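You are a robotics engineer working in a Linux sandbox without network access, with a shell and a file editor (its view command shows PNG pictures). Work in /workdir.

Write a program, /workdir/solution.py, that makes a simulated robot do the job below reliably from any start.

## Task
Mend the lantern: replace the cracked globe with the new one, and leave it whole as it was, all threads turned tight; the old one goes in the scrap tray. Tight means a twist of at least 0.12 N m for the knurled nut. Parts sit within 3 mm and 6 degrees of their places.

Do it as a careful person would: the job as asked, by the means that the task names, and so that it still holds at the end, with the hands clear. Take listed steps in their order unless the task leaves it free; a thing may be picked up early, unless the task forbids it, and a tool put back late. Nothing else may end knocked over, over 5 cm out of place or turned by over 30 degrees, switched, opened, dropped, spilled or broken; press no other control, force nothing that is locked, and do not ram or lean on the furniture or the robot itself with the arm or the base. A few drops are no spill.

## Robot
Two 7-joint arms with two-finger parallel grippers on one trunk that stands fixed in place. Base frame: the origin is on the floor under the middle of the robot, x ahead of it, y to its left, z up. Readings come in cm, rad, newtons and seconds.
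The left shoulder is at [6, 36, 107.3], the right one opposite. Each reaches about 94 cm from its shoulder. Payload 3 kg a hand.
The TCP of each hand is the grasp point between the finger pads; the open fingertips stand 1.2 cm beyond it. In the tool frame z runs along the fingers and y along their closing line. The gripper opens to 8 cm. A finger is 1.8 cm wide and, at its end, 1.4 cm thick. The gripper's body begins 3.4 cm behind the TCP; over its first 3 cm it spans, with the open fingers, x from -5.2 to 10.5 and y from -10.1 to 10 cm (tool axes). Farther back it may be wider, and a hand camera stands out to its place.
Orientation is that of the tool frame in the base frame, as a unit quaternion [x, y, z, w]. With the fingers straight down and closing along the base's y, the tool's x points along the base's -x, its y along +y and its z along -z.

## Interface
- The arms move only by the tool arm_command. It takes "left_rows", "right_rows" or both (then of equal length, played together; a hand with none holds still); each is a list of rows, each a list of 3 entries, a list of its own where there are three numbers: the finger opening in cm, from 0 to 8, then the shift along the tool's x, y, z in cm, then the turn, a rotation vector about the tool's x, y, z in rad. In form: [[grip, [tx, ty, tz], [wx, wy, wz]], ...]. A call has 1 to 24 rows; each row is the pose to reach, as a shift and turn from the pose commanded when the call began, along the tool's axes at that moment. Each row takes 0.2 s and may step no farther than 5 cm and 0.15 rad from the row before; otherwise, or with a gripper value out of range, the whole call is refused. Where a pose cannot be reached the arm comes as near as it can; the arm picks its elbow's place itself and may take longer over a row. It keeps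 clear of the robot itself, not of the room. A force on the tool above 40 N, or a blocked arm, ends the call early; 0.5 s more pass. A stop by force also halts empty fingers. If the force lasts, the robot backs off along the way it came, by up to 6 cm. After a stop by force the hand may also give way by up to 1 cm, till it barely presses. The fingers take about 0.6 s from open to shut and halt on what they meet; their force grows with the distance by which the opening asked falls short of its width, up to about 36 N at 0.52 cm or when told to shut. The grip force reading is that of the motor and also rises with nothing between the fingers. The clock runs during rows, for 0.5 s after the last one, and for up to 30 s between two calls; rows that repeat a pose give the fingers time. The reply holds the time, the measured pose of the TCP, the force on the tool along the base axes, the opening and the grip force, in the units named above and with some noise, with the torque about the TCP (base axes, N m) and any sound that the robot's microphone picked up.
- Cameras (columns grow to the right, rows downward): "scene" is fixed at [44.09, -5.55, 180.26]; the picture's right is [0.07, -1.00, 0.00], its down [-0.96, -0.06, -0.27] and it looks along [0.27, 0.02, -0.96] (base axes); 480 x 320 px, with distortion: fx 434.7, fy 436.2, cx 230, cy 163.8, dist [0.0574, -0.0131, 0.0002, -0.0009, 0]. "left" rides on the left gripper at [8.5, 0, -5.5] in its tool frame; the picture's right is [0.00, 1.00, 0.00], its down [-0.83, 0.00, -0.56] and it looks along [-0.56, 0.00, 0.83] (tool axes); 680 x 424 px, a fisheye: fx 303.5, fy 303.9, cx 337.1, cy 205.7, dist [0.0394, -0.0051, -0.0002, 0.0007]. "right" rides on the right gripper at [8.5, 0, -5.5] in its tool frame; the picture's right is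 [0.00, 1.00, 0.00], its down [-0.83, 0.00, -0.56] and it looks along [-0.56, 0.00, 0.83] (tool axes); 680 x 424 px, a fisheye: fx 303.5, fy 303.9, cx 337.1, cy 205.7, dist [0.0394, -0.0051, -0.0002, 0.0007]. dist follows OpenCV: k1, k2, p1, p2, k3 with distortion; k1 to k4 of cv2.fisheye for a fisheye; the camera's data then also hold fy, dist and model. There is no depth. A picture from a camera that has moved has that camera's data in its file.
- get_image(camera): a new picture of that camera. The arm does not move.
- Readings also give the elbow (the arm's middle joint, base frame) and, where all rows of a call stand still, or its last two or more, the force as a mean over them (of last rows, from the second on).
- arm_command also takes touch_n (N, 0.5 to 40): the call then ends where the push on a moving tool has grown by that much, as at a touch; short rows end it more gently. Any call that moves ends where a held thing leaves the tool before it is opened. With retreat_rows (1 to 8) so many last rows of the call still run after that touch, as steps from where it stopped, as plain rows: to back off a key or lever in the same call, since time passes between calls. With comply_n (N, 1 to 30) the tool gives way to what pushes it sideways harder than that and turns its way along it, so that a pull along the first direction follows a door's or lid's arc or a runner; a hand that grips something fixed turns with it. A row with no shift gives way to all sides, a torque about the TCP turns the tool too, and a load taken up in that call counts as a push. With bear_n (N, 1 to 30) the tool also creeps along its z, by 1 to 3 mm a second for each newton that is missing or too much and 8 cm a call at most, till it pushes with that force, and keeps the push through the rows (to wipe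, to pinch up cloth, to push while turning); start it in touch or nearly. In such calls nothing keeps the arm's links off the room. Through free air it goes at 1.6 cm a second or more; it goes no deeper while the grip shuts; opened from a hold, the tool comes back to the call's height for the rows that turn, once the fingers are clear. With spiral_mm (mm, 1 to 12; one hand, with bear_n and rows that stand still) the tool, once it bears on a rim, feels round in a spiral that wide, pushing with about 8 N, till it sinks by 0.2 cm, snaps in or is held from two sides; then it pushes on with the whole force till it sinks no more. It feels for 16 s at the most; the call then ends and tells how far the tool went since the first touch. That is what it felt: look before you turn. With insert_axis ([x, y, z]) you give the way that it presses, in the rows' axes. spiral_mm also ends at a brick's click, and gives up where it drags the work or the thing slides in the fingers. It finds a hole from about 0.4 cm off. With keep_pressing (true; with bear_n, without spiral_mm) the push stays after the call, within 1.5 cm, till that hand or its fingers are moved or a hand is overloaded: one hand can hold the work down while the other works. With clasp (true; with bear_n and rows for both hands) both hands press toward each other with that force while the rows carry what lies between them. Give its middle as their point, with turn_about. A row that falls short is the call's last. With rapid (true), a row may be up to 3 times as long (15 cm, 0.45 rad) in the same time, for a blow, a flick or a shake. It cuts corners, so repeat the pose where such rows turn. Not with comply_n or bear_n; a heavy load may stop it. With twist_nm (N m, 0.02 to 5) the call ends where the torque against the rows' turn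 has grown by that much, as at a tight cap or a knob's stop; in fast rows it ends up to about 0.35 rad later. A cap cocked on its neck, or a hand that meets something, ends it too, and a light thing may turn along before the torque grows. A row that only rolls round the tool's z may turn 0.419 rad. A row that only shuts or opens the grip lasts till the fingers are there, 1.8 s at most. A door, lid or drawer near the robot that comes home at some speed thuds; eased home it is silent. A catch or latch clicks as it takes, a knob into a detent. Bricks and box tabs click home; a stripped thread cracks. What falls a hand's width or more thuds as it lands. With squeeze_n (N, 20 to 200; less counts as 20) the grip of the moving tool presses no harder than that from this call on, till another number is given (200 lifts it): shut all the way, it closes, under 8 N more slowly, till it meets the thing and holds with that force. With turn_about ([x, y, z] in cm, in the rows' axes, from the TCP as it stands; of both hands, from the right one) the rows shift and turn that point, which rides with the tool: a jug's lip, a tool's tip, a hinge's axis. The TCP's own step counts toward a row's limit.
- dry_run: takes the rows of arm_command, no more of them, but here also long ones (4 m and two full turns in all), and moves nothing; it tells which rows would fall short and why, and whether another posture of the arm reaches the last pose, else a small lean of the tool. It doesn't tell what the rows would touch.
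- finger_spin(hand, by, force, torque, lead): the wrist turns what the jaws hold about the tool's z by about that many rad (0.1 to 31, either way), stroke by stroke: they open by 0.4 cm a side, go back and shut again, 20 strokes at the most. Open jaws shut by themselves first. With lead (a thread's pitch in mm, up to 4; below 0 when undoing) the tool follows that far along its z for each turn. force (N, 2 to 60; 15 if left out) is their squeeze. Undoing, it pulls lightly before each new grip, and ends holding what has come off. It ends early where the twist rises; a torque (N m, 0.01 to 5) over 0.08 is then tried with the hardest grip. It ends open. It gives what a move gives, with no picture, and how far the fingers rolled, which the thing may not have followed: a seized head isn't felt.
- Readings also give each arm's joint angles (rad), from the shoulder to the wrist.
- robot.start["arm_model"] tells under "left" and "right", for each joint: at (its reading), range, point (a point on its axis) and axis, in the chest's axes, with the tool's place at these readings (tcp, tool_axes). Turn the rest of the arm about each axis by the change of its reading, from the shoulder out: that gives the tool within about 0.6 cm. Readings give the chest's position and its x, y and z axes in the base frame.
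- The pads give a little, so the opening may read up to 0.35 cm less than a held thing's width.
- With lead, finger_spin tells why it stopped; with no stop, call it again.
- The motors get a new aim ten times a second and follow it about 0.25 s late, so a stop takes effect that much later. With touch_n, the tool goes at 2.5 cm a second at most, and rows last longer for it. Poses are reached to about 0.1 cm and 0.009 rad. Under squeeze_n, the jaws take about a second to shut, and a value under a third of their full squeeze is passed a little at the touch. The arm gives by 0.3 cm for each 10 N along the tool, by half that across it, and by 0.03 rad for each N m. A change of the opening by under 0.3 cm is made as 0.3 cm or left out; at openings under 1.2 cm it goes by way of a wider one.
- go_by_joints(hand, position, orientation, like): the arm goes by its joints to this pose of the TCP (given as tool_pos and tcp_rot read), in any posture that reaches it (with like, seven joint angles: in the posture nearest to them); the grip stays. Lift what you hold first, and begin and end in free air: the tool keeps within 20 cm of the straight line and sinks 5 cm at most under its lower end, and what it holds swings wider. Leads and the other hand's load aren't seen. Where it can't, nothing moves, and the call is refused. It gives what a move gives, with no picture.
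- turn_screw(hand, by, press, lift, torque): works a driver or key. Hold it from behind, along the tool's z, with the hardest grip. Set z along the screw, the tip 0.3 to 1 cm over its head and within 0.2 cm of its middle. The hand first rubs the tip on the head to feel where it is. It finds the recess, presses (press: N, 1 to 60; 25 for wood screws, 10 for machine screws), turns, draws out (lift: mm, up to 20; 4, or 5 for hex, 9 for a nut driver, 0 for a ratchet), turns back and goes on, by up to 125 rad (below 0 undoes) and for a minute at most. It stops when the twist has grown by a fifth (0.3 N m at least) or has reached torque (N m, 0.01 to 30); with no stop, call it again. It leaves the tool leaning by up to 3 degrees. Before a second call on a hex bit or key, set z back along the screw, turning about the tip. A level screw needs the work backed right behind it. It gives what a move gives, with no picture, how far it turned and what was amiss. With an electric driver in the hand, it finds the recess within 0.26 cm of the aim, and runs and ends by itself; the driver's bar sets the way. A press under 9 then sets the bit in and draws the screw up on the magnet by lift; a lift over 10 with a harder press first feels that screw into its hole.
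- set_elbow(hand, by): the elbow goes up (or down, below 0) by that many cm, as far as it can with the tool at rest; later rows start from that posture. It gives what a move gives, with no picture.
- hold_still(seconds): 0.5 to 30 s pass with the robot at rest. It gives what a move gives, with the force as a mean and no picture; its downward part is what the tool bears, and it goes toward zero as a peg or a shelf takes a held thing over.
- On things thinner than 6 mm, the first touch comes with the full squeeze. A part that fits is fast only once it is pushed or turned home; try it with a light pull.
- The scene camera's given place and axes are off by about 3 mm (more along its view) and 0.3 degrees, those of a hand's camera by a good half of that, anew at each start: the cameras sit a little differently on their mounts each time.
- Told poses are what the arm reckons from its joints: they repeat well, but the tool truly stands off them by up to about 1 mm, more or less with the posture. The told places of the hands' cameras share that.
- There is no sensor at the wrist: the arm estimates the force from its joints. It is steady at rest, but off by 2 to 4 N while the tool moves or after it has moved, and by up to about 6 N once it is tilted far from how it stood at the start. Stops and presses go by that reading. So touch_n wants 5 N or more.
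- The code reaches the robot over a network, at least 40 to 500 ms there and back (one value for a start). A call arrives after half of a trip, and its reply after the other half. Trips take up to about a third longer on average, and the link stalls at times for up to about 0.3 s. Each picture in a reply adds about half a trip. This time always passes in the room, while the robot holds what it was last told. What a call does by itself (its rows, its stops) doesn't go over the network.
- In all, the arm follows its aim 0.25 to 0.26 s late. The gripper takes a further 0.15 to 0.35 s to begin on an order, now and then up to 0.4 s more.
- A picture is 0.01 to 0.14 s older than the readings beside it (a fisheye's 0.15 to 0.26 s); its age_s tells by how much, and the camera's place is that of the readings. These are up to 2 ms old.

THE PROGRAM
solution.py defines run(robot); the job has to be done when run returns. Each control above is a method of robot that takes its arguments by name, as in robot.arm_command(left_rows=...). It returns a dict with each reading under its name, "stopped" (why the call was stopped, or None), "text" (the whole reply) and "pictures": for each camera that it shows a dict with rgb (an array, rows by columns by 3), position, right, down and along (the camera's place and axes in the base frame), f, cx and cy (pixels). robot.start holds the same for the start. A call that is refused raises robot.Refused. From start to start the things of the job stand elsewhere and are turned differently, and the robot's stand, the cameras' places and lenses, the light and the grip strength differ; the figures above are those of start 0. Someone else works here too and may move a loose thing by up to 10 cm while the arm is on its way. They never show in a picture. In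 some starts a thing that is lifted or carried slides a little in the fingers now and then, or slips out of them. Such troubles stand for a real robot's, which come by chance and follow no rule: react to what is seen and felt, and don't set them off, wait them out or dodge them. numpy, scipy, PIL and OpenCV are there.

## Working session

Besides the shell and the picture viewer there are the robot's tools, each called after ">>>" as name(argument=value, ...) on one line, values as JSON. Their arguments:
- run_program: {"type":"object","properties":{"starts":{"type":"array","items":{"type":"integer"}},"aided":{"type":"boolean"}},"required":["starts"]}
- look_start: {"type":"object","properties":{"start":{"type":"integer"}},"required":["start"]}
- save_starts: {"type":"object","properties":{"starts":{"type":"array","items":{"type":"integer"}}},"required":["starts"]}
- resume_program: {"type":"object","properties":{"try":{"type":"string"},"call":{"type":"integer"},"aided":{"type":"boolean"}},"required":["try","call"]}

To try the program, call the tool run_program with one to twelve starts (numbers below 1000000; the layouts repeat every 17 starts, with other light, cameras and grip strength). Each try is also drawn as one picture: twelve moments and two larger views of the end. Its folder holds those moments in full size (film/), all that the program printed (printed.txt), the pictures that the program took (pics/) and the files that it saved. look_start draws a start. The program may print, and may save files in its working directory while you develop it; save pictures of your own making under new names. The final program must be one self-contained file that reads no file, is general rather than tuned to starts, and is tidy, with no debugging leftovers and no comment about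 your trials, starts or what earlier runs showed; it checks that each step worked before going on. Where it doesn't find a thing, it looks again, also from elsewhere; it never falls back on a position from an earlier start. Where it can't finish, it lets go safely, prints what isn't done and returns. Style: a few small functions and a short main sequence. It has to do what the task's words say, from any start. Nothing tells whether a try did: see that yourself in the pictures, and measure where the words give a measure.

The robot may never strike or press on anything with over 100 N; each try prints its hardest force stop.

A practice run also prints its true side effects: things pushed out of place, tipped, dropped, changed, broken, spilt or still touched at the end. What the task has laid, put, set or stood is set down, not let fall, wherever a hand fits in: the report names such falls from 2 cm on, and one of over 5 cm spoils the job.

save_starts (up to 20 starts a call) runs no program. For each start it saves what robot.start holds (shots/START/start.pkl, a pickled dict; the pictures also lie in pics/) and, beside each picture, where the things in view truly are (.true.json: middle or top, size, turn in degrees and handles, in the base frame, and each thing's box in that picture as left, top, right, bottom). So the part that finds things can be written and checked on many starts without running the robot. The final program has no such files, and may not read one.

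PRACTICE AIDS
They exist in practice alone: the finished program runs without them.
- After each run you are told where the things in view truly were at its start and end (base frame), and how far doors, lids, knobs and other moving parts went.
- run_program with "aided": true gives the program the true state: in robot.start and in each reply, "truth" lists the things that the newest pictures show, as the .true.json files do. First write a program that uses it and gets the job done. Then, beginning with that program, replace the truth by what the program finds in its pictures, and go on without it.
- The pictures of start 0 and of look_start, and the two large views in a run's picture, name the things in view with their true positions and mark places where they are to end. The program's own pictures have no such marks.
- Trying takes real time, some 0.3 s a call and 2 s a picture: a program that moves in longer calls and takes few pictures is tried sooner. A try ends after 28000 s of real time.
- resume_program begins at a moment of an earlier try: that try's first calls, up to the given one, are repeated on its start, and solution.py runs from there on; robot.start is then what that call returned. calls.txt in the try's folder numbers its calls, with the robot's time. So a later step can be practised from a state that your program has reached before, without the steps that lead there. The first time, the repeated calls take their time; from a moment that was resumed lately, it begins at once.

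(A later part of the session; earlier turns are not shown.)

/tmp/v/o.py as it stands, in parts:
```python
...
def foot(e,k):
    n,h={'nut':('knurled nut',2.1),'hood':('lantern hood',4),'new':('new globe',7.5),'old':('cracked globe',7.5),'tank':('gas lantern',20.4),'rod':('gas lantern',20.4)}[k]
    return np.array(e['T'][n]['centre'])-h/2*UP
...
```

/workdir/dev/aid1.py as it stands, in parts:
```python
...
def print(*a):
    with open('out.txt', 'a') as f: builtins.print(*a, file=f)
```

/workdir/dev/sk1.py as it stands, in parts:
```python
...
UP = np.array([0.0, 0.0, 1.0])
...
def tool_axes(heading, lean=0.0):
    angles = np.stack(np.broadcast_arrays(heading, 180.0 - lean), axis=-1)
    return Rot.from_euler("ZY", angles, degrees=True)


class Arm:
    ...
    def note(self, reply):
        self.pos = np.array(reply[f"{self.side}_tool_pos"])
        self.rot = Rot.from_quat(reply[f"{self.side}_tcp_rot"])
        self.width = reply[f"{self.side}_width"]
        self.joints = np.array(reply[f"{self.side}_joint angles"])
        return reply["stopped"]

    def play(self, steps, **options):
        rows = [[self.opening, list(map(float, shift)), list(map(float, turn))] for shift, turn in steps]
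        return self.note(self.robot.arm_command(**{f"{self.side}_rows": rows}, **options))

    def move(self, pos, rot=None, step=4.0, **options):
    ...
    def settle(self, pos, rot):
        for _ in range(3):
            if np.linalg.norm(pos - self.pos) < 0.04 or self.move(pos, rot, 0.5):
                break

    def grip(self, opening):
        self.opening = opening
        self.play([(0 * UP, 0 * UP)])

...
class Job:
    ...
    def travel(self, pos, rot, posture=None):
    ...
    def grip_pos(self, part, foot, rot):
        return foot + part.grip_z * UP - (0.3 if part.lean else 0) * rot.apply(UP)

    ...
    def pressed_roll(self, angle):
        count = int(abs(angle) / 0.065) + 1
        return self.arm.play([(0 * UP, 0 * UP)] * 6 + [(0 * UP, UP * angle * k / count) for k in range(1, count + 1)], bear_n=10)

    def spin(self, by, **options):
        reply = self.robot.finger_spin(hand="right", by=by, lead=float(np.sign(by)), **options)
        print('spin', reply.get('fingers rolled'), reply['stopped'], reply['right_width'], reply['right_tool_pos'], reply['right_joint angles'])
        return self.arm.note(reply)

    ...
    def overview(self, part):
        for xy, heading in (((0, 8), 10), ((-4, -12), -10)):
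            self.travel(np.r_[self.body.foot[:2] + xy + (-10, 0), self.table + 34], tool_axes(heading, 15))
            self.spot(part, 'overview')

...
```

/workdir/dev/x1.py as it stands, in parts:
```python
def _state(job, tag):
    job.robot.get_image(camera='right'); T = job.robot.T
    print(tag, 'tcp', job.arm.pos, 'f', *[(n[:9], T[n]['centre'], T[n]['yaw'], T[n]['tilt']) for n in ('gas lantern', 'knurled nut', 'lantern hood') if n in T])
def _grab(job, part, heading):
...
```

```bash
cd /workdir; for s in 8 27 1; do echo == $s; grep -vE "^plan|^by joints|^END|held|STOP the twist|STOP it has" runs/013_start$s/out.txt | sed "s/'//g; s/gas lante/L/; s/knurled n/N/; s/lantern h/H/; s/the twist at the wrist rose to the torque asked for/TWIST/; s/it has come off its thread and is still held/OFF/" | cut -c1-260 | sed -E '/^(undo|do|tight|above)/ s/\(H.*//; /^spin/ s/\[[0-9]{2}\.[^]]*\]//' | head -64 ; done
```

```text
== 8
spin -16.93 None 3.81  [-0.433, 0.646, 0.742, 1.639, -0.483, 1.037, -3.403]
undo tcp [ 73.03 -24.17  95.56] f (L, [73.1, -24.1, 84.2], -89.0, 0) (N, [73.1, -24.1, 95.0], -154.0, 0) 
spin -15.708 None 3.81  [-0.396, 0.621, 0.688, 1.641, -0.424, 1.023, -3.438]
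undo tcp [ 73.06 -24.15  95.75] f (L, [73.1, -24.0, 84.2], -89.0, 0) (N, [73.1, -24.0, 95.2], 27.0, 0) 
undo tcp [ 73.02 -24.12  96.3 ] f (L, [73.1, -24.0, 84.2], -89.0, 0) (N, [73.0, -24.0, 95.8], 27.0, 2) 
above tcp [ 73.27 -24.19  96.57] f (L, [73.1, -24.0, 84.2], -89.0, 0) (N, [73.2, -24.1, 96.1], -45.0, 1) 
OFFSET 0.12 [ 0.03 -0.07  0.86]
touch tcp [ 73.28 -24.25  95.96] f (L, [73.1, -24.0, 84.2], -89.0, 0) (N, [73.3, -24.1, 95.5], -44.0, 1) (H, [73.1, -24.1, 91.6], -89.0, 0)
spin 20.071 None 3.81  [0.372, 0.532, -0.237, 1.634, 0.152, 0.988, 1.836]
do tcp [ 73.34 -24.19  95.67] f (L, [73.3, -24.1, 84.2], -90.0, 0) (N, [73.3, -24.1, 95.0], -113.0, 0) 
spin 15.708 None 3.81  [0.377, 0.532, -0.243, 1.639, 0.154, 0.981, 1.838]
do tcp [ 73.33 -24.28  95.53] f (L, [73.3, -24.1, 84.2], -90.0, 0) (N, [73.3, -24.1, 94.7], 66.0, 0) 
spin 2.164 TWIST 3.81  [0.258, 0.525, -0.101, 1.634, 0.061, 0.981, 1.002]
do tcp [ 73.35 -24.25  95.52] f (L, [73.3, -24.1, 84.2], -90.0, 0) (N, [73.3, -24.1, 94.7], -63.0, 0) 
40 MOVED nut [ 73.   -23.9  101.55] -> [ 73.3  -24.1   93.65] 0 hand [ 73.31 -24.26 101.54]
tight tcp [ 73.34 -24.12  94.9 ] f (L, [73.3, -24.0, 84.2], -92.0, 0) (N, [73.3, -24.0, 94.7], -78.0, 0) 
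spin -16.93 None 3.81  [-0.365, 0.632, 0.66, 1.62, -0.433, 1.033, -3.435]
undo tcp [ 73.36 -24.02  95.34] f (L, [73.3, -24.0, 84.2], -91.0, 0) (N, [73.3, -24.0, 95.0], -153.0, 0) 
spin -15.708 None 3.81  [-0.37, 0.63, 0.665, 1.618, -0.424, 1.04, -3.444]
undo tcp [ 73.3  -24.12  95.55] f (L, [73.3, -24.0, 84.2], -91.0, 0) (N, [73.3, -24.0, 95.2], 27.0, 0) 
undo tcp [ 73.3  -24.    96.09] f (L, [73.3, -23.9, 84.2], -90.0, 0) (N, [73.3, -23.9, 95.9], 27.0, 1) 
above tcp [ 73.53 -24.01  96.45] f (L, [73.3, -23.9, 84.2], -90.0, 0) (N, [73.5, -23.9, 96.3], -44.0, 1) 
OFFSET 0.22 [ 0.06 -0.01  0.73]
touch tcp [ 73.6  -24.02  95.65] f (L, [73.3, -23.9, 84.2], -90.0, 0) (N, [73.6, -23.9, 95.5], -44.0, 1) (H, [73.3, -23.8, 91.6], -89.0, 0)
spin 16.947 None 3.72  [0.379, 0.539, -0.243, 1.628, 0.152, 0.988, 1.834]
do tcp [ 73.37 -24.05  95.44] f (L, [73.4, -23.9, 84.2], -91.0, 0) (N, [73.4, -23.9, 95.1], 66.0, 0) 
spin 15.708 None 3.84  [0.384, 0.534, -0.246, 1.644, 0.15, 0.967, 1.84]
do tcp [ 73.38 -24.05  95.37] f (L, [73.4, -23.9, 84.2], -91.0, 0) (N, [73.4, -23.9, 94.8], -113.0, 0) 
spin 5.463 TWIST 3.81  [0.244, 0.524, -0.08, 1.644, 0.052, 0.962, 0.894]
do tcp [ 73.36 -24.04  95.31] f (L, [73.4, -23.9, 84.2], -91.0, 0) (N, [73.4, -23.9, 94.7], -117.0, 0) 
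89 MOVED nut [ 73.3  -23.8  101.75] -> [ 73.4  -23.9   93.65] 0 hand [ 73.34 -24.04 101.27]
tight tcp [ 73.48 -23.86  94.9 ] f (L, [73.4, -23.5, 84.2], -96.0, 0) (N, [73.4, -23.5, 94.7], -136.0, 0) 
spin -16.93 None 3.84  [-0.361, 0.635, 0.661, 1.62, -0.435, 1.025, -3.419]
undo tcp [ 73.48 -23.64  95.34] f (L, [73.5, -23.5, 84.2], -95.0, 0) (N, [73.5, -23.5, 95.0], 142.0, 0) 
spin -12.566 None 3.84  [-0.368, 0.634, 0.667, 1.621, -0.424, 1.023, -3.417]
undo tcp [ 73.45 -23.66  95.47] f (L, [73.5, -23.5, 84.2], -95.0, 0) (N, [73.5, -23.5, 95.2], 142.0, 0) 
spin -10.908 None 3.78  [-0.147, 0.555, 0.387, 1.632, -0.223, 0.995, -1.873]
undo tcp [ 73.22 -23.68  95.59] f (L, [73.2, -23.5, 84.2], -41.0, 0) (N, [73.2, -23.5, 95.3], 18.0, 0) 
spin -13.561 None 3.78  [-0.148, 0.55, 0.394, 1.627, -0.227, 1.021, -1.918]
undo tcp [ 72.91 -23.62  95.96] f (L, [73.5, -24.0, 84.2], -2.0, 0) (N, [73.5, -24.0, 95.3], 57.0, 0) 
121 STOP the grip shut on nothing
121 [heard: thud]
spin -2.81 the grip shut on nothing 0.0  [0.028, 0.539, 0.176, 1.606, -0.087, 1.007, -0.684]
undo tcp [ 73.59 -23.82  95.89] f (L, [74.1, -24.0, 84.2], 11.0, 0) (N, [69.4, -8.6, 75.0], -96.0, 180) 
GAVE UP the nut slipped out of the fingers
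== 27
spin -16.93 None 3.8  [-0.429, 0.648, 0.742, 1.634, -0.485, 1.047, -3.403]
undo tcp [ 72.95 -24.    95.62] f (L, [73.0, -24.0, 84.2], -90.0, 0) (N, [73.0, -24.0, 95.0], -153.0, 0) 
spin -12.566 None 3.8  [-0.389, 0.627, 0.689, 1.63, -0.438, 1.04, -3.424]
undo tcp [ 73.01 -23.97  95.73] f (L, [73.0, -24.0, 84.2], -90.0, 0) (N, [73.0, -24.0, 95.2], -154.0, 0) 
undo tcp [ 72.96 -23.96  96.33] f (L, [73.0, -24.0, 84.2], -90.0, 0) (N, [73.0, -24.0, 95.8], 26.0, 1) 
above tcp [ 73.12 -23.99  96.75] f (L, [73.0, -24.0, 84.2], -90.0, 0) (N, [73.1, -24.0, 96.2], -45.0, 0) 
OFFSET 0.12 [-0.02 -0.01  0.61]
touch tcp [ 73.08 -23.98  95.86] f (L, [73.0, -24.0, 84.2], -90.0, 0) (N, [73.0, -24.0, 95.3], -45.0, 0) (H, [73.0, -24.0, 91.6], -90.0, 0)
spin 16.947 None 3.8  [0.38, 0.525, -0.239, 1.648, 0.141, 0.981, 1.848]
do tcp [ 73.01 -23.98  95.59] f (L, [73.0, -24.0, 84.2], -90.0, 0) (N, [73.0, -24.0, 95.0], 65.0, 0) 
spin 15.708 None 3.84  [0.387, 0.536, -0.246, 1.637, 0.145, 0.99, 1.855]
do tcp [ 73.04 -23.93  95.29] f (L, [73.0, -24.0, 84.2], -90.0, 0) (N, [73.0, -24.0, 94.8], -114.0, 0) 
spin 4.747 TWIST 3.8  [0.051, 0.529, 0.15, 1.637, -0.091, 0.986, -0.456]
do tcp [ 73.04 -23.97  95.2 ] f (L, [73.1, -24.0, 84.2], -90.0, 0) (N, [73.1, -24.0, 94.7], -34.0, 0) 
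40 MOVED nut [ 73.   -24.1  101.45] -> [ 73.1  -24.    93.65] 0 hand [ 73.02 -23.96 101.21]
tight tcp [ 73.06 -24.08  94.9 ] f (L, [73.0, -23.9, 84.2], -91.0, 0) (N, [73.0, -23.9, 94.7], -47.0, 0) 
spin -16.93 None 3.84  [-0.38, 0.627, 0.675, 1.635, -0.428, 1.025, -3.426]
undo tcp [ 73.09 -23.86  95.41] f (L, [73.0, -23.9, 84.2], -91.0, 0) (N, [73.0, -23.9, 95.0], -127.0, 0) 
spin -15.708 None 3.84  [-0.377, 0.62, 0.672, 1.634, -0.415, 1.031, -3.44]
undo tcp [ 73.01 -23.94  95.68] f (L, [73.0, -23.9, 84.2], -91.0, 0) (N, [73.0, -23.9, 95.2], 53.0, 0) 
undo tcp [ 72.97 -23.9   96.32] f (L, [73.0, -23.9, 84.2], -91.0, 0) (N, [73.0, -23.9, 95.8], -128.0, 2) 
above tcp [ 73.17 -23.91  96.67] f (L, [73.0, -23.9, 84.2], -91.0, 0) (N, [73.2, -23.9, 96.2], 161.0, 1) 
OFFSET 0.22 [-0.13  0.03  0.6 ]
touch tcp [ 73.04 -23.86  95.8 ] f (L, [73.0, -23.9, 84.2], -91.0, 0) (N, [73.0, -23.9, 95.3], 162.0, 0) (H, [73.1, -23.9, 91.6], -91.0, 0)
spin 20.071 None 3.84  [0.386, 0.525, -0.243, 1.655, 0.148, 0.967, 1.859]
do tcp [ 73.04 -23.82  95.45] f (L, [73.1, -23.9, 84.2], -91.0, 0) (N, [73.1, -23.9, 95.0], 91.0, 0) 
spin 15.882 None 3.84  [0.412, 0.536, -0.276, 1.648, 0.173, 0.976, 2.03]
do tcp [ 73.04 -23.82  95.16] f (L, [73.1, -23.9, 84.2], -91.0, 0) (N, [73.1, -23.9, 94.7], -99.0, 0) 
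spin 1.536 TWIST 3.84  [0.061, 0.522, 0.14, 1.655, -0.082, 0.962, -0.379]
do tcp [ 72.99 -23.87  95.11] f (L, [73.0, -23.9, 84.2], -91.0, 0) (N, [73.0, -23.9, 94.7], 168.0, 0) 
87 MOVED nut [ 73.1  -23.9  101.45] -> [ 73.   -23.9   93.65] 0 hand [ 73.01 -23.89 101.12]
tight tcp [ 73.02 -23.88  94.9 ] f (L, [73.0, -23.9, 84.2], -91.0, 0) (N, [73.0, -23.9, 94.7], 161.0, 0) 
spin -16.93 None 3.84  [-0.367, 0.621, 0.665, 1.632, -0.433, 1.037, -3.414]
undo tcp [ 73.02 -23.87  95.56] f (L, [73.0, -23.9, 84.2], -91.0, 0) (N, [73.0, -23.9, 95.0], 85.0, 0) 
spin -15.708 None 3.8  [-0.367, 0.611, 0.661, 1.635, -0.417, 1.033, -3.431]
undo tcp [ 73.   -23.88  95.92] f (L, [73.0, -23.9, 84.2], -91.0, 0) (N, [73.0, -23.9, 95.2], -95.0, 0) 
undo tcp [ 73.01 -23.91  96.59] f (L, [73.0, -23.9, 84.2], -91.0, 0) (N, [73.0, -23.9, 95.8], -94.0, 1) 
above tcp [ 73.21 -23.81  96.95] f (L, [73.0, -23.9, 84.2], -91.0, 0) (N, [73.2, -23.8, 96.2], -165.0, 1) 
OFFSET 0.32 [-0.14 -0.01  0.66]
touch tcp [ 73.17 -23.88  96.09] f (L, [73.1, -23.9, 84.2], -90.0, 0) (N, [73.1, -23.9, 95.3], -165.0, 0) (H, [73.1, -23.9, 91.6], -91.0, 0)
spin 20.071 None 3.8  [0.379, 0.539, -0.239, 1.616, 0.148, 1.016, 1.845]
do tcp [ 73.21 -23.76  95.77] f (L, [73.2, -23.7, 84.2], -92.0, 0) (N, [73.2, -23.7, 95.0], 124.0, 0) 
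spin 12.584 None 3.8  [0.382, 0.539, -0.241, 1.625, 0.15, 1.0, 1.843]
do tcp [ 73.22 -23.67  95.57] f (L, [73.2, -23.7, 84.2], -92.0, 0) (N, [73.2, -23.7, 94.8], 124.0, 0) 
spin 4.555 TWIST 3.8  [0.052, 0.532, 0.15, 1.625, -0.082, 0.995, -0.442]
do tcp [ 73.21 -23.71  95.48] f (L, [73.2, -23.7, 84.2], -92.0, 0) (N, [73.2, -23.7, 94.7], -157.0, 0) 
136 MOVED nut [ 73.1  -23.9  101.25] -> [ 73.2  -23.7   93.65] 0 hand [ 73.2  -23.73 101.43]
tight tcp [ 73.21 -23.71  94.9 ] f (L, [73.2, -23.7, 84.2], -92.0, 0) (N, [73.2, -23.7, 94.7], -169.0, 0) 
== 1
spin -17.104 None 3.81  [-0.26, 0.738, 0.757, 1.504, -0.543, 1.108, -3.416]
undo tcp [ 72.98 -14.01  95.58] f (L, [73.0, -14.0, 84.2], -90.0, 0) (N, [73.0, -14.0, 95.0], -144.0, 0) 
spin -15.708 None 3.81  [-0.239, 0.712, 0.719, 1.511, -0.489, 1.091, -3.447]
undo tcp [ 72.97 -14.05  95.9 ] f (L, [73.0, -14.0, 84.2], -90.0, 0) (N, [73.0, -14.0, 95.2], 36.0, 0) 
undo tcp [ 72.96 -14.02  96.59] f (L, [73.0, -14.0, 84.2], -90.0, 0) (N, [73.0, -14.0, 95.9], 36.0, 2) 
put nut True [ 0.02 -0.04  0.02]
31 MOVED nut [ 64. -33.  74.] -> [ 64.   -34.5   74.05] 1 hand [ 64.03 -33.08  75.8 ]
OFFSET (0.1, 0) [-0.    0.04  3.38]
touch tcp [ 73.19 -13.99  96.75] f (L, [73.0, -14.0, 84.2], -90.0, 0) (N, [64.0, -34.5, 75.0], 168.0, 0) (H, [73.1, -13.9, 95.0], -90.0, 0)
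spiral tcp [ 73.07 -14.03  93.36] f (L, [73.0, -14.0, 84.2], -90.0, 0) (N, [64.0, -34.5, 75.0], 168.0, 0) (H, [73.1, -13.9, 91.6], -90.0, 0)
OFFSET (0, 0.15) [-0.02 -0.06  2.16]
touch tcp [ 73.08 -13.98  95.55] f (L, [73.0, -14.0, 84.2], -90.0, 0) (N, [64.0, -34.5, 75.0], 168.0, 0) (H, [73.0, -13.9, 93.8], -90.0, 0)
spiral tcp [ 73.07 -13.98  93.36] f (L, [73.0, -14.0, 84.2], -90.0, 0) (N, [64.0, -34.5, 75.0], 168.0, 0) (H, [73.0, -13.9, 91.6], -90.0, 0)
OFFSET (-0.2, 0) [0.13 0.02 2.64]
touch tcp [ 72.91 -14.08  95.99] f (L, [73.0, -14.0, 84.2], -90.0, 0) (N, [64.0, -34.5, 75.0], 168.0, 0) (H, [72.9, -14.0, 94.2], -90.0, 0)
spiral tcp [ 72.97 -14.02  93.35] f (L, [73.0, -14.0, 84.2], -90.0, 0) (N, [64.0, -34.5, 75.0], 168.0, 0) (H, [73.0, -14.0, 91.6], -90.0, 0)
OFFSET (0, -0.25) [-0.02  0.19  2.59]
touch tcp [ 73.01 -14.12  95.99] f (L, [73.0, -14.0, 84.2], -90.0, 0) (N, [64.0, -34.5, 75.0], 168.0, 0) (H, [73.0, -14.1, 94.2], -90.0, 0)
spiral tcp [ 73.04 -14.03  93.44] f (L, [73.0, -14.0, 84.2], -90.0, 0) (N, [64.0, -34.5, 75.0], 168.0, 0) (H, [73.0, -14.0, 91.7], -90.0, 1)
OFFSET (0.3, 0) [-0.01  0.03  3.66]
touch tcp [ 73.32 -14.04  96.98] f (L, [73.0, -14.0, 84.2], -90.0, 0) (N, [64.0, -34.5, 75.0], 168.0, 0) (H, [73.3, -14.0, 95.2], -90.0, 0)
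spiral tcp [ 73.08 -14.01  93.36] f (L, [73.0, -14.0, 84.2], -90.0, 0) (N, [64.0, -34.5, 75.0], 168.0, 0) (H, [73.1, -13.9, 91.6], -90.0, 0)
OFFSET (0, 0.4) [ 0.02 -0.13  3.45]
touch tcp [ 72.99 -13.79  96.84] f (L, [73.0, -14.0, 84.2], -90.0, 0) (N, [64.0, -34.5, 75.0], 168.0, 0) (H, [73.0, -13.7, 95.1], -90.0, 0)
spiral tcp [ 72.97 -14.02  93.43] f (L, [73.0, -14.0, 84.2], -90.0, 0) (N, [64.0, -34.5, 75.0], 168.0, 0) (H, [72.9, -13.9, 91.7], -90.0, 1)
OFFSET (-0.5, 0) [ 0.06 -0.02  3.59]
touch tcp [ 72.56 -14.16  96.82] f (L, [73.0, -14.0, 84.2], -90.0, 0) (N, [64.0, -34.5, 75.0], 168.0, 0) (H, [72.7, -14.1, 95.1], -90.0, 6)
spiral tcp [ 72.83 -14.01  95.  ] f (L, [73.0, -14.0, 84.2], -90.0, 0) (N, [64.0, -34.5, 75.0], 168.0, 0) (H, [73.0, -14.0, 93.3], -90.0, 7)
```

```bash
cd /workdir; cat > dev/x2.py <<'E'
def _state(job, tag, r=None):
    T = job.robot.T; L, N = T['gas lantern'], T['knurled nut']
    print(tag, 'tcp', job.arm.pos, 'L', L['centre'], L['yaw'], L['tilt'], 'N', N['centre'], (N['yaw'] - L['yaw']) % 360, N['tilt'], r and (r['right_force'], r['right_torque'][2]))
def _grab(job, part, heading):
    a = job.arm; rot = tool_axes(heading); a.opening = part.width + 2
    job.travel(np.r_[part.foot[:2], 103], rot); job.spot(part)
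    a.move(job.grip_pos(part, part.foot, rot), rot); job.spot(part); a.settle(job.grip_pos(part, part.foot, rot), rot); a.grip(0)
def _roll(job, d, dz=0, n=None):
    n = int(abs(d) / 0.3) + 1
    r = job.robot.arm_command(right_rows=[[0, [0, 0, -dz * k / n], [0, 0, d * k / n]] for k in range(1, n + 1)]); job.arm.note(r); return r
def _run(robot):
    job = Job(robot); a = job.arm
    job.left.move(np.array([42, 38, 113.0]), tool_axes(-25, 20))
    job.overview(job.nut)
    _grab(job, job.nut, -75); job.pressed_roll(-0.8)
    job.spin(-17); job.spin(-15.5); job.spin(-2.5); _state(job, 'spun')
    first = True
    for dz, ecc in ((0, 0), (-0.15, 0), (0, 0.25), (0.05, 0.25), (-0.1, 0.15)):
        print('CASE', dz, ecc)
        job.spot(job.nut); _grab(job, job.nut, -70)
        a.play([([ecc, 0, -dz], 0 * UP)])
        for k in range(7):
            r = _roll(job, -0.6, 0.01); _state(job, 'roll', r)
        a.move(a.pos + 0.7 * UP, step=0.2); _state(job, 'lift')
        if job.robot.T['gas lantern']['centre'][2] > 84.5:
            a.move(a.pos - 0.7 * UP, step=0.2); a.grip(4); job.spot(job.nut); a.move(a.pos + 5 * UP); a.move(a.pos, tool_axes(60)); continue
        a.move(a.pos + UP); job.spot(job.body); rot = a.rot
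        pos = job.body.foot + 19.6 * UP - rot.apply(job.in_hand(job.nut)); a.settle(pos + 1.5 * UP, rot)
        a.move(pos - UP, rot, 0.25, touch_n=5); _state(job, 'touch'); _roll(job, 1.8, -0.03); _state(job, 'on'); a.grip(4); a.move(a.pos + 5 * UP)
E
cat dev/sk1.py dev/aid1.py dev/x2.py > solution.py
```

```text
(no output)
```

>>> run_program(starts=[25], aided=true)

```text
start 25: the program ran to its end; ended at 357 s after 158 calls; force stops 0; side effects: none; picture: runs/014_start25/film.png
truly, at the start (base frame, cm): new globe middle [84.3, -10.3, 77.7], turned 85.0 degrees; lantern hood middle [73.0, -24.0, 91.6], turned -90.0 degrees; knurled nut middle [73.0, -24.0, 94.7], turned -90.0 degrees; cracked globe middle [73.0, -24.0, 86.6], turned -90.0 degrees; scrap tray top [73.0, 12.0, 74.4], turned -90.0 degrees
truly, at the end (base frame, cm): new globe middle [84.3, -10.3, 77.7], turned 85.0 degrees; lantern hood middle [73.1, -24.0, 91.6], turned -89.0 degrees; knurled nut middle [73.1, -23.9, 95.3], turned 122.0 degrees; cracked globe middle [73.1, -23.9, 86.6], turned -89.0 degrees; scrap tray top [73.0, 12.0, 74.4], turned -90.0 degrees; gas lantern valve knob middle [68.5, -24.0, 81.2], turned to 0.0 degrees (shut 0.0, open 180.0); gas lantern middle [73.1, -23.9, 84.2], turned -89.0 degrees; gas lantern leaflet middle [104.6, -12.4, 87.3], turned -74.0 degrees; scrap tray middle [73.0, 12.0, 75.7], turned -90.0 degrees
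truly, parts that move: gas lantern valve knob turns from 0 (shut) to 180 (open) degrees: 0 at the start, 0 to 0 on the way, 0 at the end
```

```bash
cd /workdir; grep -vE "^plan|^by joints|^END|held|MOVED" runs/014_start25/out.txt | sed "s/'//g; s/, / /g; s/  */ /g" | cut -c1-150
```

```text
spin -16.93 None 3.79 [73.01 -24.03 95.64] [-0.417 0.653 0.735 1.616 -0.49 1.072 -3.396]
spin -15.499 None 3.79 [73.0 -24.02 95.96] [-0.342 0.607 0.634 1.623 -0.41 1.049 -3.234]
spin -2.496 None 3.79 [73.03 -24.03 96.0] [-0.257 0.572 0.522 1.634 -0.328 1.023 -2.625]
spun tcp [ 73.03 -24.03 96. ] L [73.0 -24.0 84.2] -90.0 0 N [73.0 -24.0 95.3] 245.0 0 None
CASE 0 0
roll tcp [ 73.03 -24.01 95.82] L [73.0 -24.0 84.2] -90.0 0 N [73.0 -24.0 95.3] 279.0 0 ([1.6 -0.8 -0.5] -0.17)
roll tcp [ 73.04 -23.99 95.82] L [73.0 -24.0 84.2] -90.0 0 N [73.0 -24.0 95.3] 314.0 0 ([1.2 0.8 0.5] -0.03)
roll tcp [ 73.03 -23.97 95.83] L [73.0 -24.0 84.2] -90.0 0 N [73.0 -24.0 95.3] 349.0 0 ([-1.2 1.1 -0.4] -0.02)
roll tcp [ 73.02 -23.99 95.84] L [73.0 -24.0 84.2] -90.0 0 N [73.0 -24.0 95.3] 23.0 0 ([-0.1 0.8 0.0] -0.14)
roll tcp [ 73. -23.99 95.84] L [73.0 -24.0 84.2] -90.0 0 N [73.0 -24.0 95.3] 57.0 0 ([-1.5 2.4 0.3] -0.04)
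roll tcp [ 73. -23.99 95.85] L [73.0 -24.0 84.2] -90.0 0 N [73.0 -24.0 95.3] 91.0 1 ([-3.3 -0.3 -0.8] -0.03)
roll tcp [ 72.97 -24.03 95.92] L [73.0 -24.0 84.2] -90.0 0 N [73.0 -24.0 95.4] 126.0 1 ([-0.1 -0.4 0.3] -0.11)
lift tcp [ 72.99 -24.08 96.61] L [73.0 -24.0 84.2] -90.0 0 N [73.0 -24.1 96.1] 126.0 1 None
touch tcp [ 72.95 -24.02 95.82] L [73.0 -24.0 84.2] -90.0 0 N [73.0 -24.0 95.3] 126.0 0 None
on tcp [ 73. -23.99 95.8 ] L [73.0 -24.0 84.2] -90.0 0 N [73.0 -24.0 95.3] 23.0 0 None
CASE -0.15 0
roll tcp [ 73. -24. 95.86] L [73.0 -24.0 84.2] -90.0 0 N [73.0 -24.0 95.3] 57.0 0 ([-0.4 -0.9 2.8] -0.07)
roll tcp [ 73. -24.01 95.87] L [73.0 -24.0 84.2] -90.0 0 N [73.0 -24.0 95.3] 92.0 0 ([0.2 -1.5 2.6] 0.0)
roll tcp [ 73.01 -23.99 95.88] L [73.0 -24.0 84.2] -90.0 0 N [73.0 -24.0 95.3] 126.0 0 ([-0.4 -0.5 3.3] -0.09)
roll tcp [ 73.03 -23.99 95.88] L [73.0 -24.0 84.2] -90.0 0 N [73.0 -24.0 95.3] 161.0 0 ([1.0 -1.3 3.4] 0.02)
roll tcp [ 73.03 -23.98 95.88] L [73.0 -24.0 84.2] -90.0 0 N [73.0 -24.0 95.3] 195.0 0 ([0.2 -1.8 2.6] -0.1)
roll tcp [ 73.01 -23.98 95.88] L [73.0 -24.0 84.2] -90.0 0 N [73.0 -23.9 95.3] 229.0 0 ([-0.3 -0.9 3.3] -0.24)
roll tcp [ 73.01 -23.97 95.88] L [73.0 -24.0 84.2] -90.0 0 N [73.0 -23.9 95.3] 264.0 0 ([0.5 -1.1 4.3] -0.06)
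lift tcp [ 72.96 -24.03 96.49] L [73.0 -24.0 84.2] -90.0 0 N [72.9 -24.0 95.9] 264.0 0 None
touch tcp [ 73. -24.02 95.86] L [73.0 -24.0 84.2] -90.0 0 N [73.0 -24.0 95.3] 264.0 0 None
on tcp [ 73.01 -24.02 95.83] L [73.0 -24.0 84.2] -90.0 0 N [73.0 -24.0 95.3] 161.0 0 None
CASE 0 0.25
roll tcp [ 72.95 -23.98 95.94] L [73.0 -24.0 84.2] -90.0 0 N [72.9 -23.9 95.3] 195.0 0 ([2.9 -1.9 1.0] -0.12)
roll tcp [ 72.97 -23.97 95.94] L [73.0 -24.0 84.2] -90.0 0 N [72.9 -23.9 95.3] 229.0 0 ([3.1 -2.2 -0.8] -0.02)
roll tcp [ 72.97 -23.94 95.95] L [73.0 -23.9 84.2] -90.0 0 N [72.9 -23.9 95.3] 263.0 0 ([3.7 -1.8 0.0] -0.16)
roll tcp [ 72.95 -23.92 95.93] L [73.0 -23.9 84.2] -90.0 0 N [73.0 -23.9 95.3] 298.0 0 ([2.8 -2.2 -0.7] -0.07)
roll tcp [ 72.94 -23.92 95.93] L [73.0 -24.0 84.2] -90.0 0 N [73.0 -23.9 95.3] 332.0 0 ([2.6 -3.0 1.0] -0.1)
roll tcp [ 72.93 -23.92 95.93] L [73.0 -23.9 84.2] -90.0 0 N [73.0 -23.9 95.3] 7.0 0 ([2.3 -3.1 0.1] -0.04)
roll tcp [ 72.89 -23.91 95.96] L [73.0 -23.9 84.2] -90.0 0 N [72.9 -23.9 95.3] 41.0 0 ([3.4 -3.5 0.1] -0.11)
lift tcp [ 72.93 -23.79 96.66] L [73.0 -24.0 84.2] -90.0 0 N [72.9 -23.8 96.0] 41.0 0 None
touch tcp [ 72.98 -23.99 95.93] L [73.0 -24.0 84.2] -90.0 0 N [73.0 -24.0 95.3] 41.0 0 None
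on tcp [ 73.01 -23.97 95.91] L [73.0 -24.0 84.2] -90.0 0 N [73.0 -24.0 95.3] 298.0 0 None
CASE 0.05 0.25
roll tcp [ 72.98 -23.82 95.95] L [73.0 -23.9 84.2] -89.0 0 N [73.0 -23.8 95.3] 331.0 0 ([1.3 -4.0 -0.3] -0.1)
roll tcp [ 73. -23.83 95.95] L [73.0 -23.9 84.2] -89.0 0 N [73.0 -23.8 95.3] 5.0 0 ([1.9 -2.7 0.7] -0.12)
roll tcp [ 72.97 -23.78 95.97] L [73.0 -23.8 84.2] -89.0 0 N [72.9 -23.8 95.3] 40.0 0 ([3.0 -4.8 0.0] -0.13)
roll tcp [ 73. -23.84 95.95] L [73.0 -23.9 84.2] -89.0 0 N [73.0 -23.8 95.3] 74.0 0 ([2.2 -2.7 -0.4] 0.0)
roll tcp [ 72.96 -23.79 95.96] L [73.0 -23.9 84.2] -89.0 0 N [73.0 -23.8 95.3] 109.0 0 ([2.1 -2.9 0.7] -0.18)
roll tcp [ 72.98 -23.81 95.96] L [73.0 -23.9 84.2] -89.0 0 N [73.0 -23.8 95.3] 143.0 0 ([1.2 -3.2 -0.1] -0.13)
roll tcp [ 72.95 -23.77 95.97] L [73.0 -23.8 84.2] -89.0 0 N [72.9 -23.8 95.3] 177.0 0 ([1.4 -2.8 -0.2] -0.05)
lift tcp [ 72.89 -23.74 96.7 ] L [73.1 -23.9 84.2] -89.0 0 N [72.9 -23.7 96.1] 177.0 0 None
touch tcp [ 73.09 -23.92 95.94] L [73.1 -23.9 84.2] -89.0 0 N [73.1 -23.9 95.3] 177.0 0 None
on tcp [ 73.13 -23.9 95.92] L [73.1 -23.9 84.2] -89.0 0 N [73.1 -23.9 95.3] 74.0 0 None
CASE -0.1 0.15
roll tcp [ 73.08 -23.85 95.88] L [73.1 -23.9 84.2] -89.0 0 N [73.1 -23.9 95.3] 108.0 0 ([-2.7 -3.9 1.4] -0.18)
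roll tcp [ 73.08 -23.86 95.89] L [73.1 -23.9 84.2] -89.0 0 N [73.1 -23.9 95.3] 143.0 0 ([-2.1 -3.5 2.8] -0.04)
roll tcp [ 73.09 -23.85 95.91] L [73.1 -23.9 84.2] -89.0 0 N [73.1 -23.8 95.3] 177.0 0 ([-1.9 -3.6 2.0] -0.1)
roll tcp [ 73.08 -23.86 95.9 ] L [73.1 -23.9 84.2] -89.0 0 N [73.1 -23.8 95.3] 212.0 0 ([-1.2 -4.5 2.4] -0.07)
roll tcp [ 73.07 -23.85 95.91] L [73.1 -23.9 84.2] -89.0 0 N [73.1 -23.8 95.3] 246.0 1 ([1.2 -4.4 1.8] -0.1)
roll tcp [ 73.07 -23.83 95.91] L [73.1 -23.9 84.2] -89.0 0 N [73.1 -23.8 95.3] 281.0 1 ([1.9 -3.9 1.6] -0.11)
roll tcp [ 73.1 -23.85 95.9 ] L [73.1 -23.9 84.2] -89.0 0 N [73.1 -23.8 95.3] 315.0 0 ([2.3 -4.1 1.5] 0.01)
lift tcp [ 73.06 -23.74 96.49] L [73.1 -23.9 84.2] -89.0 0 N [73.0 -23.7 95.9] 315.0 1 None
touch tcp [ 73.12 -23.94 95.92] L [73.1 -23.9 84.2] -88.0 0 N [73.1 -23.9 95.3] 314.0 0 None
on tcp [ 73.14 -24.01 95.89] L [73.1 -23.9 84.2] -89.0 0 N [73.1 -24.0 95.3] 211.0 0 None
```

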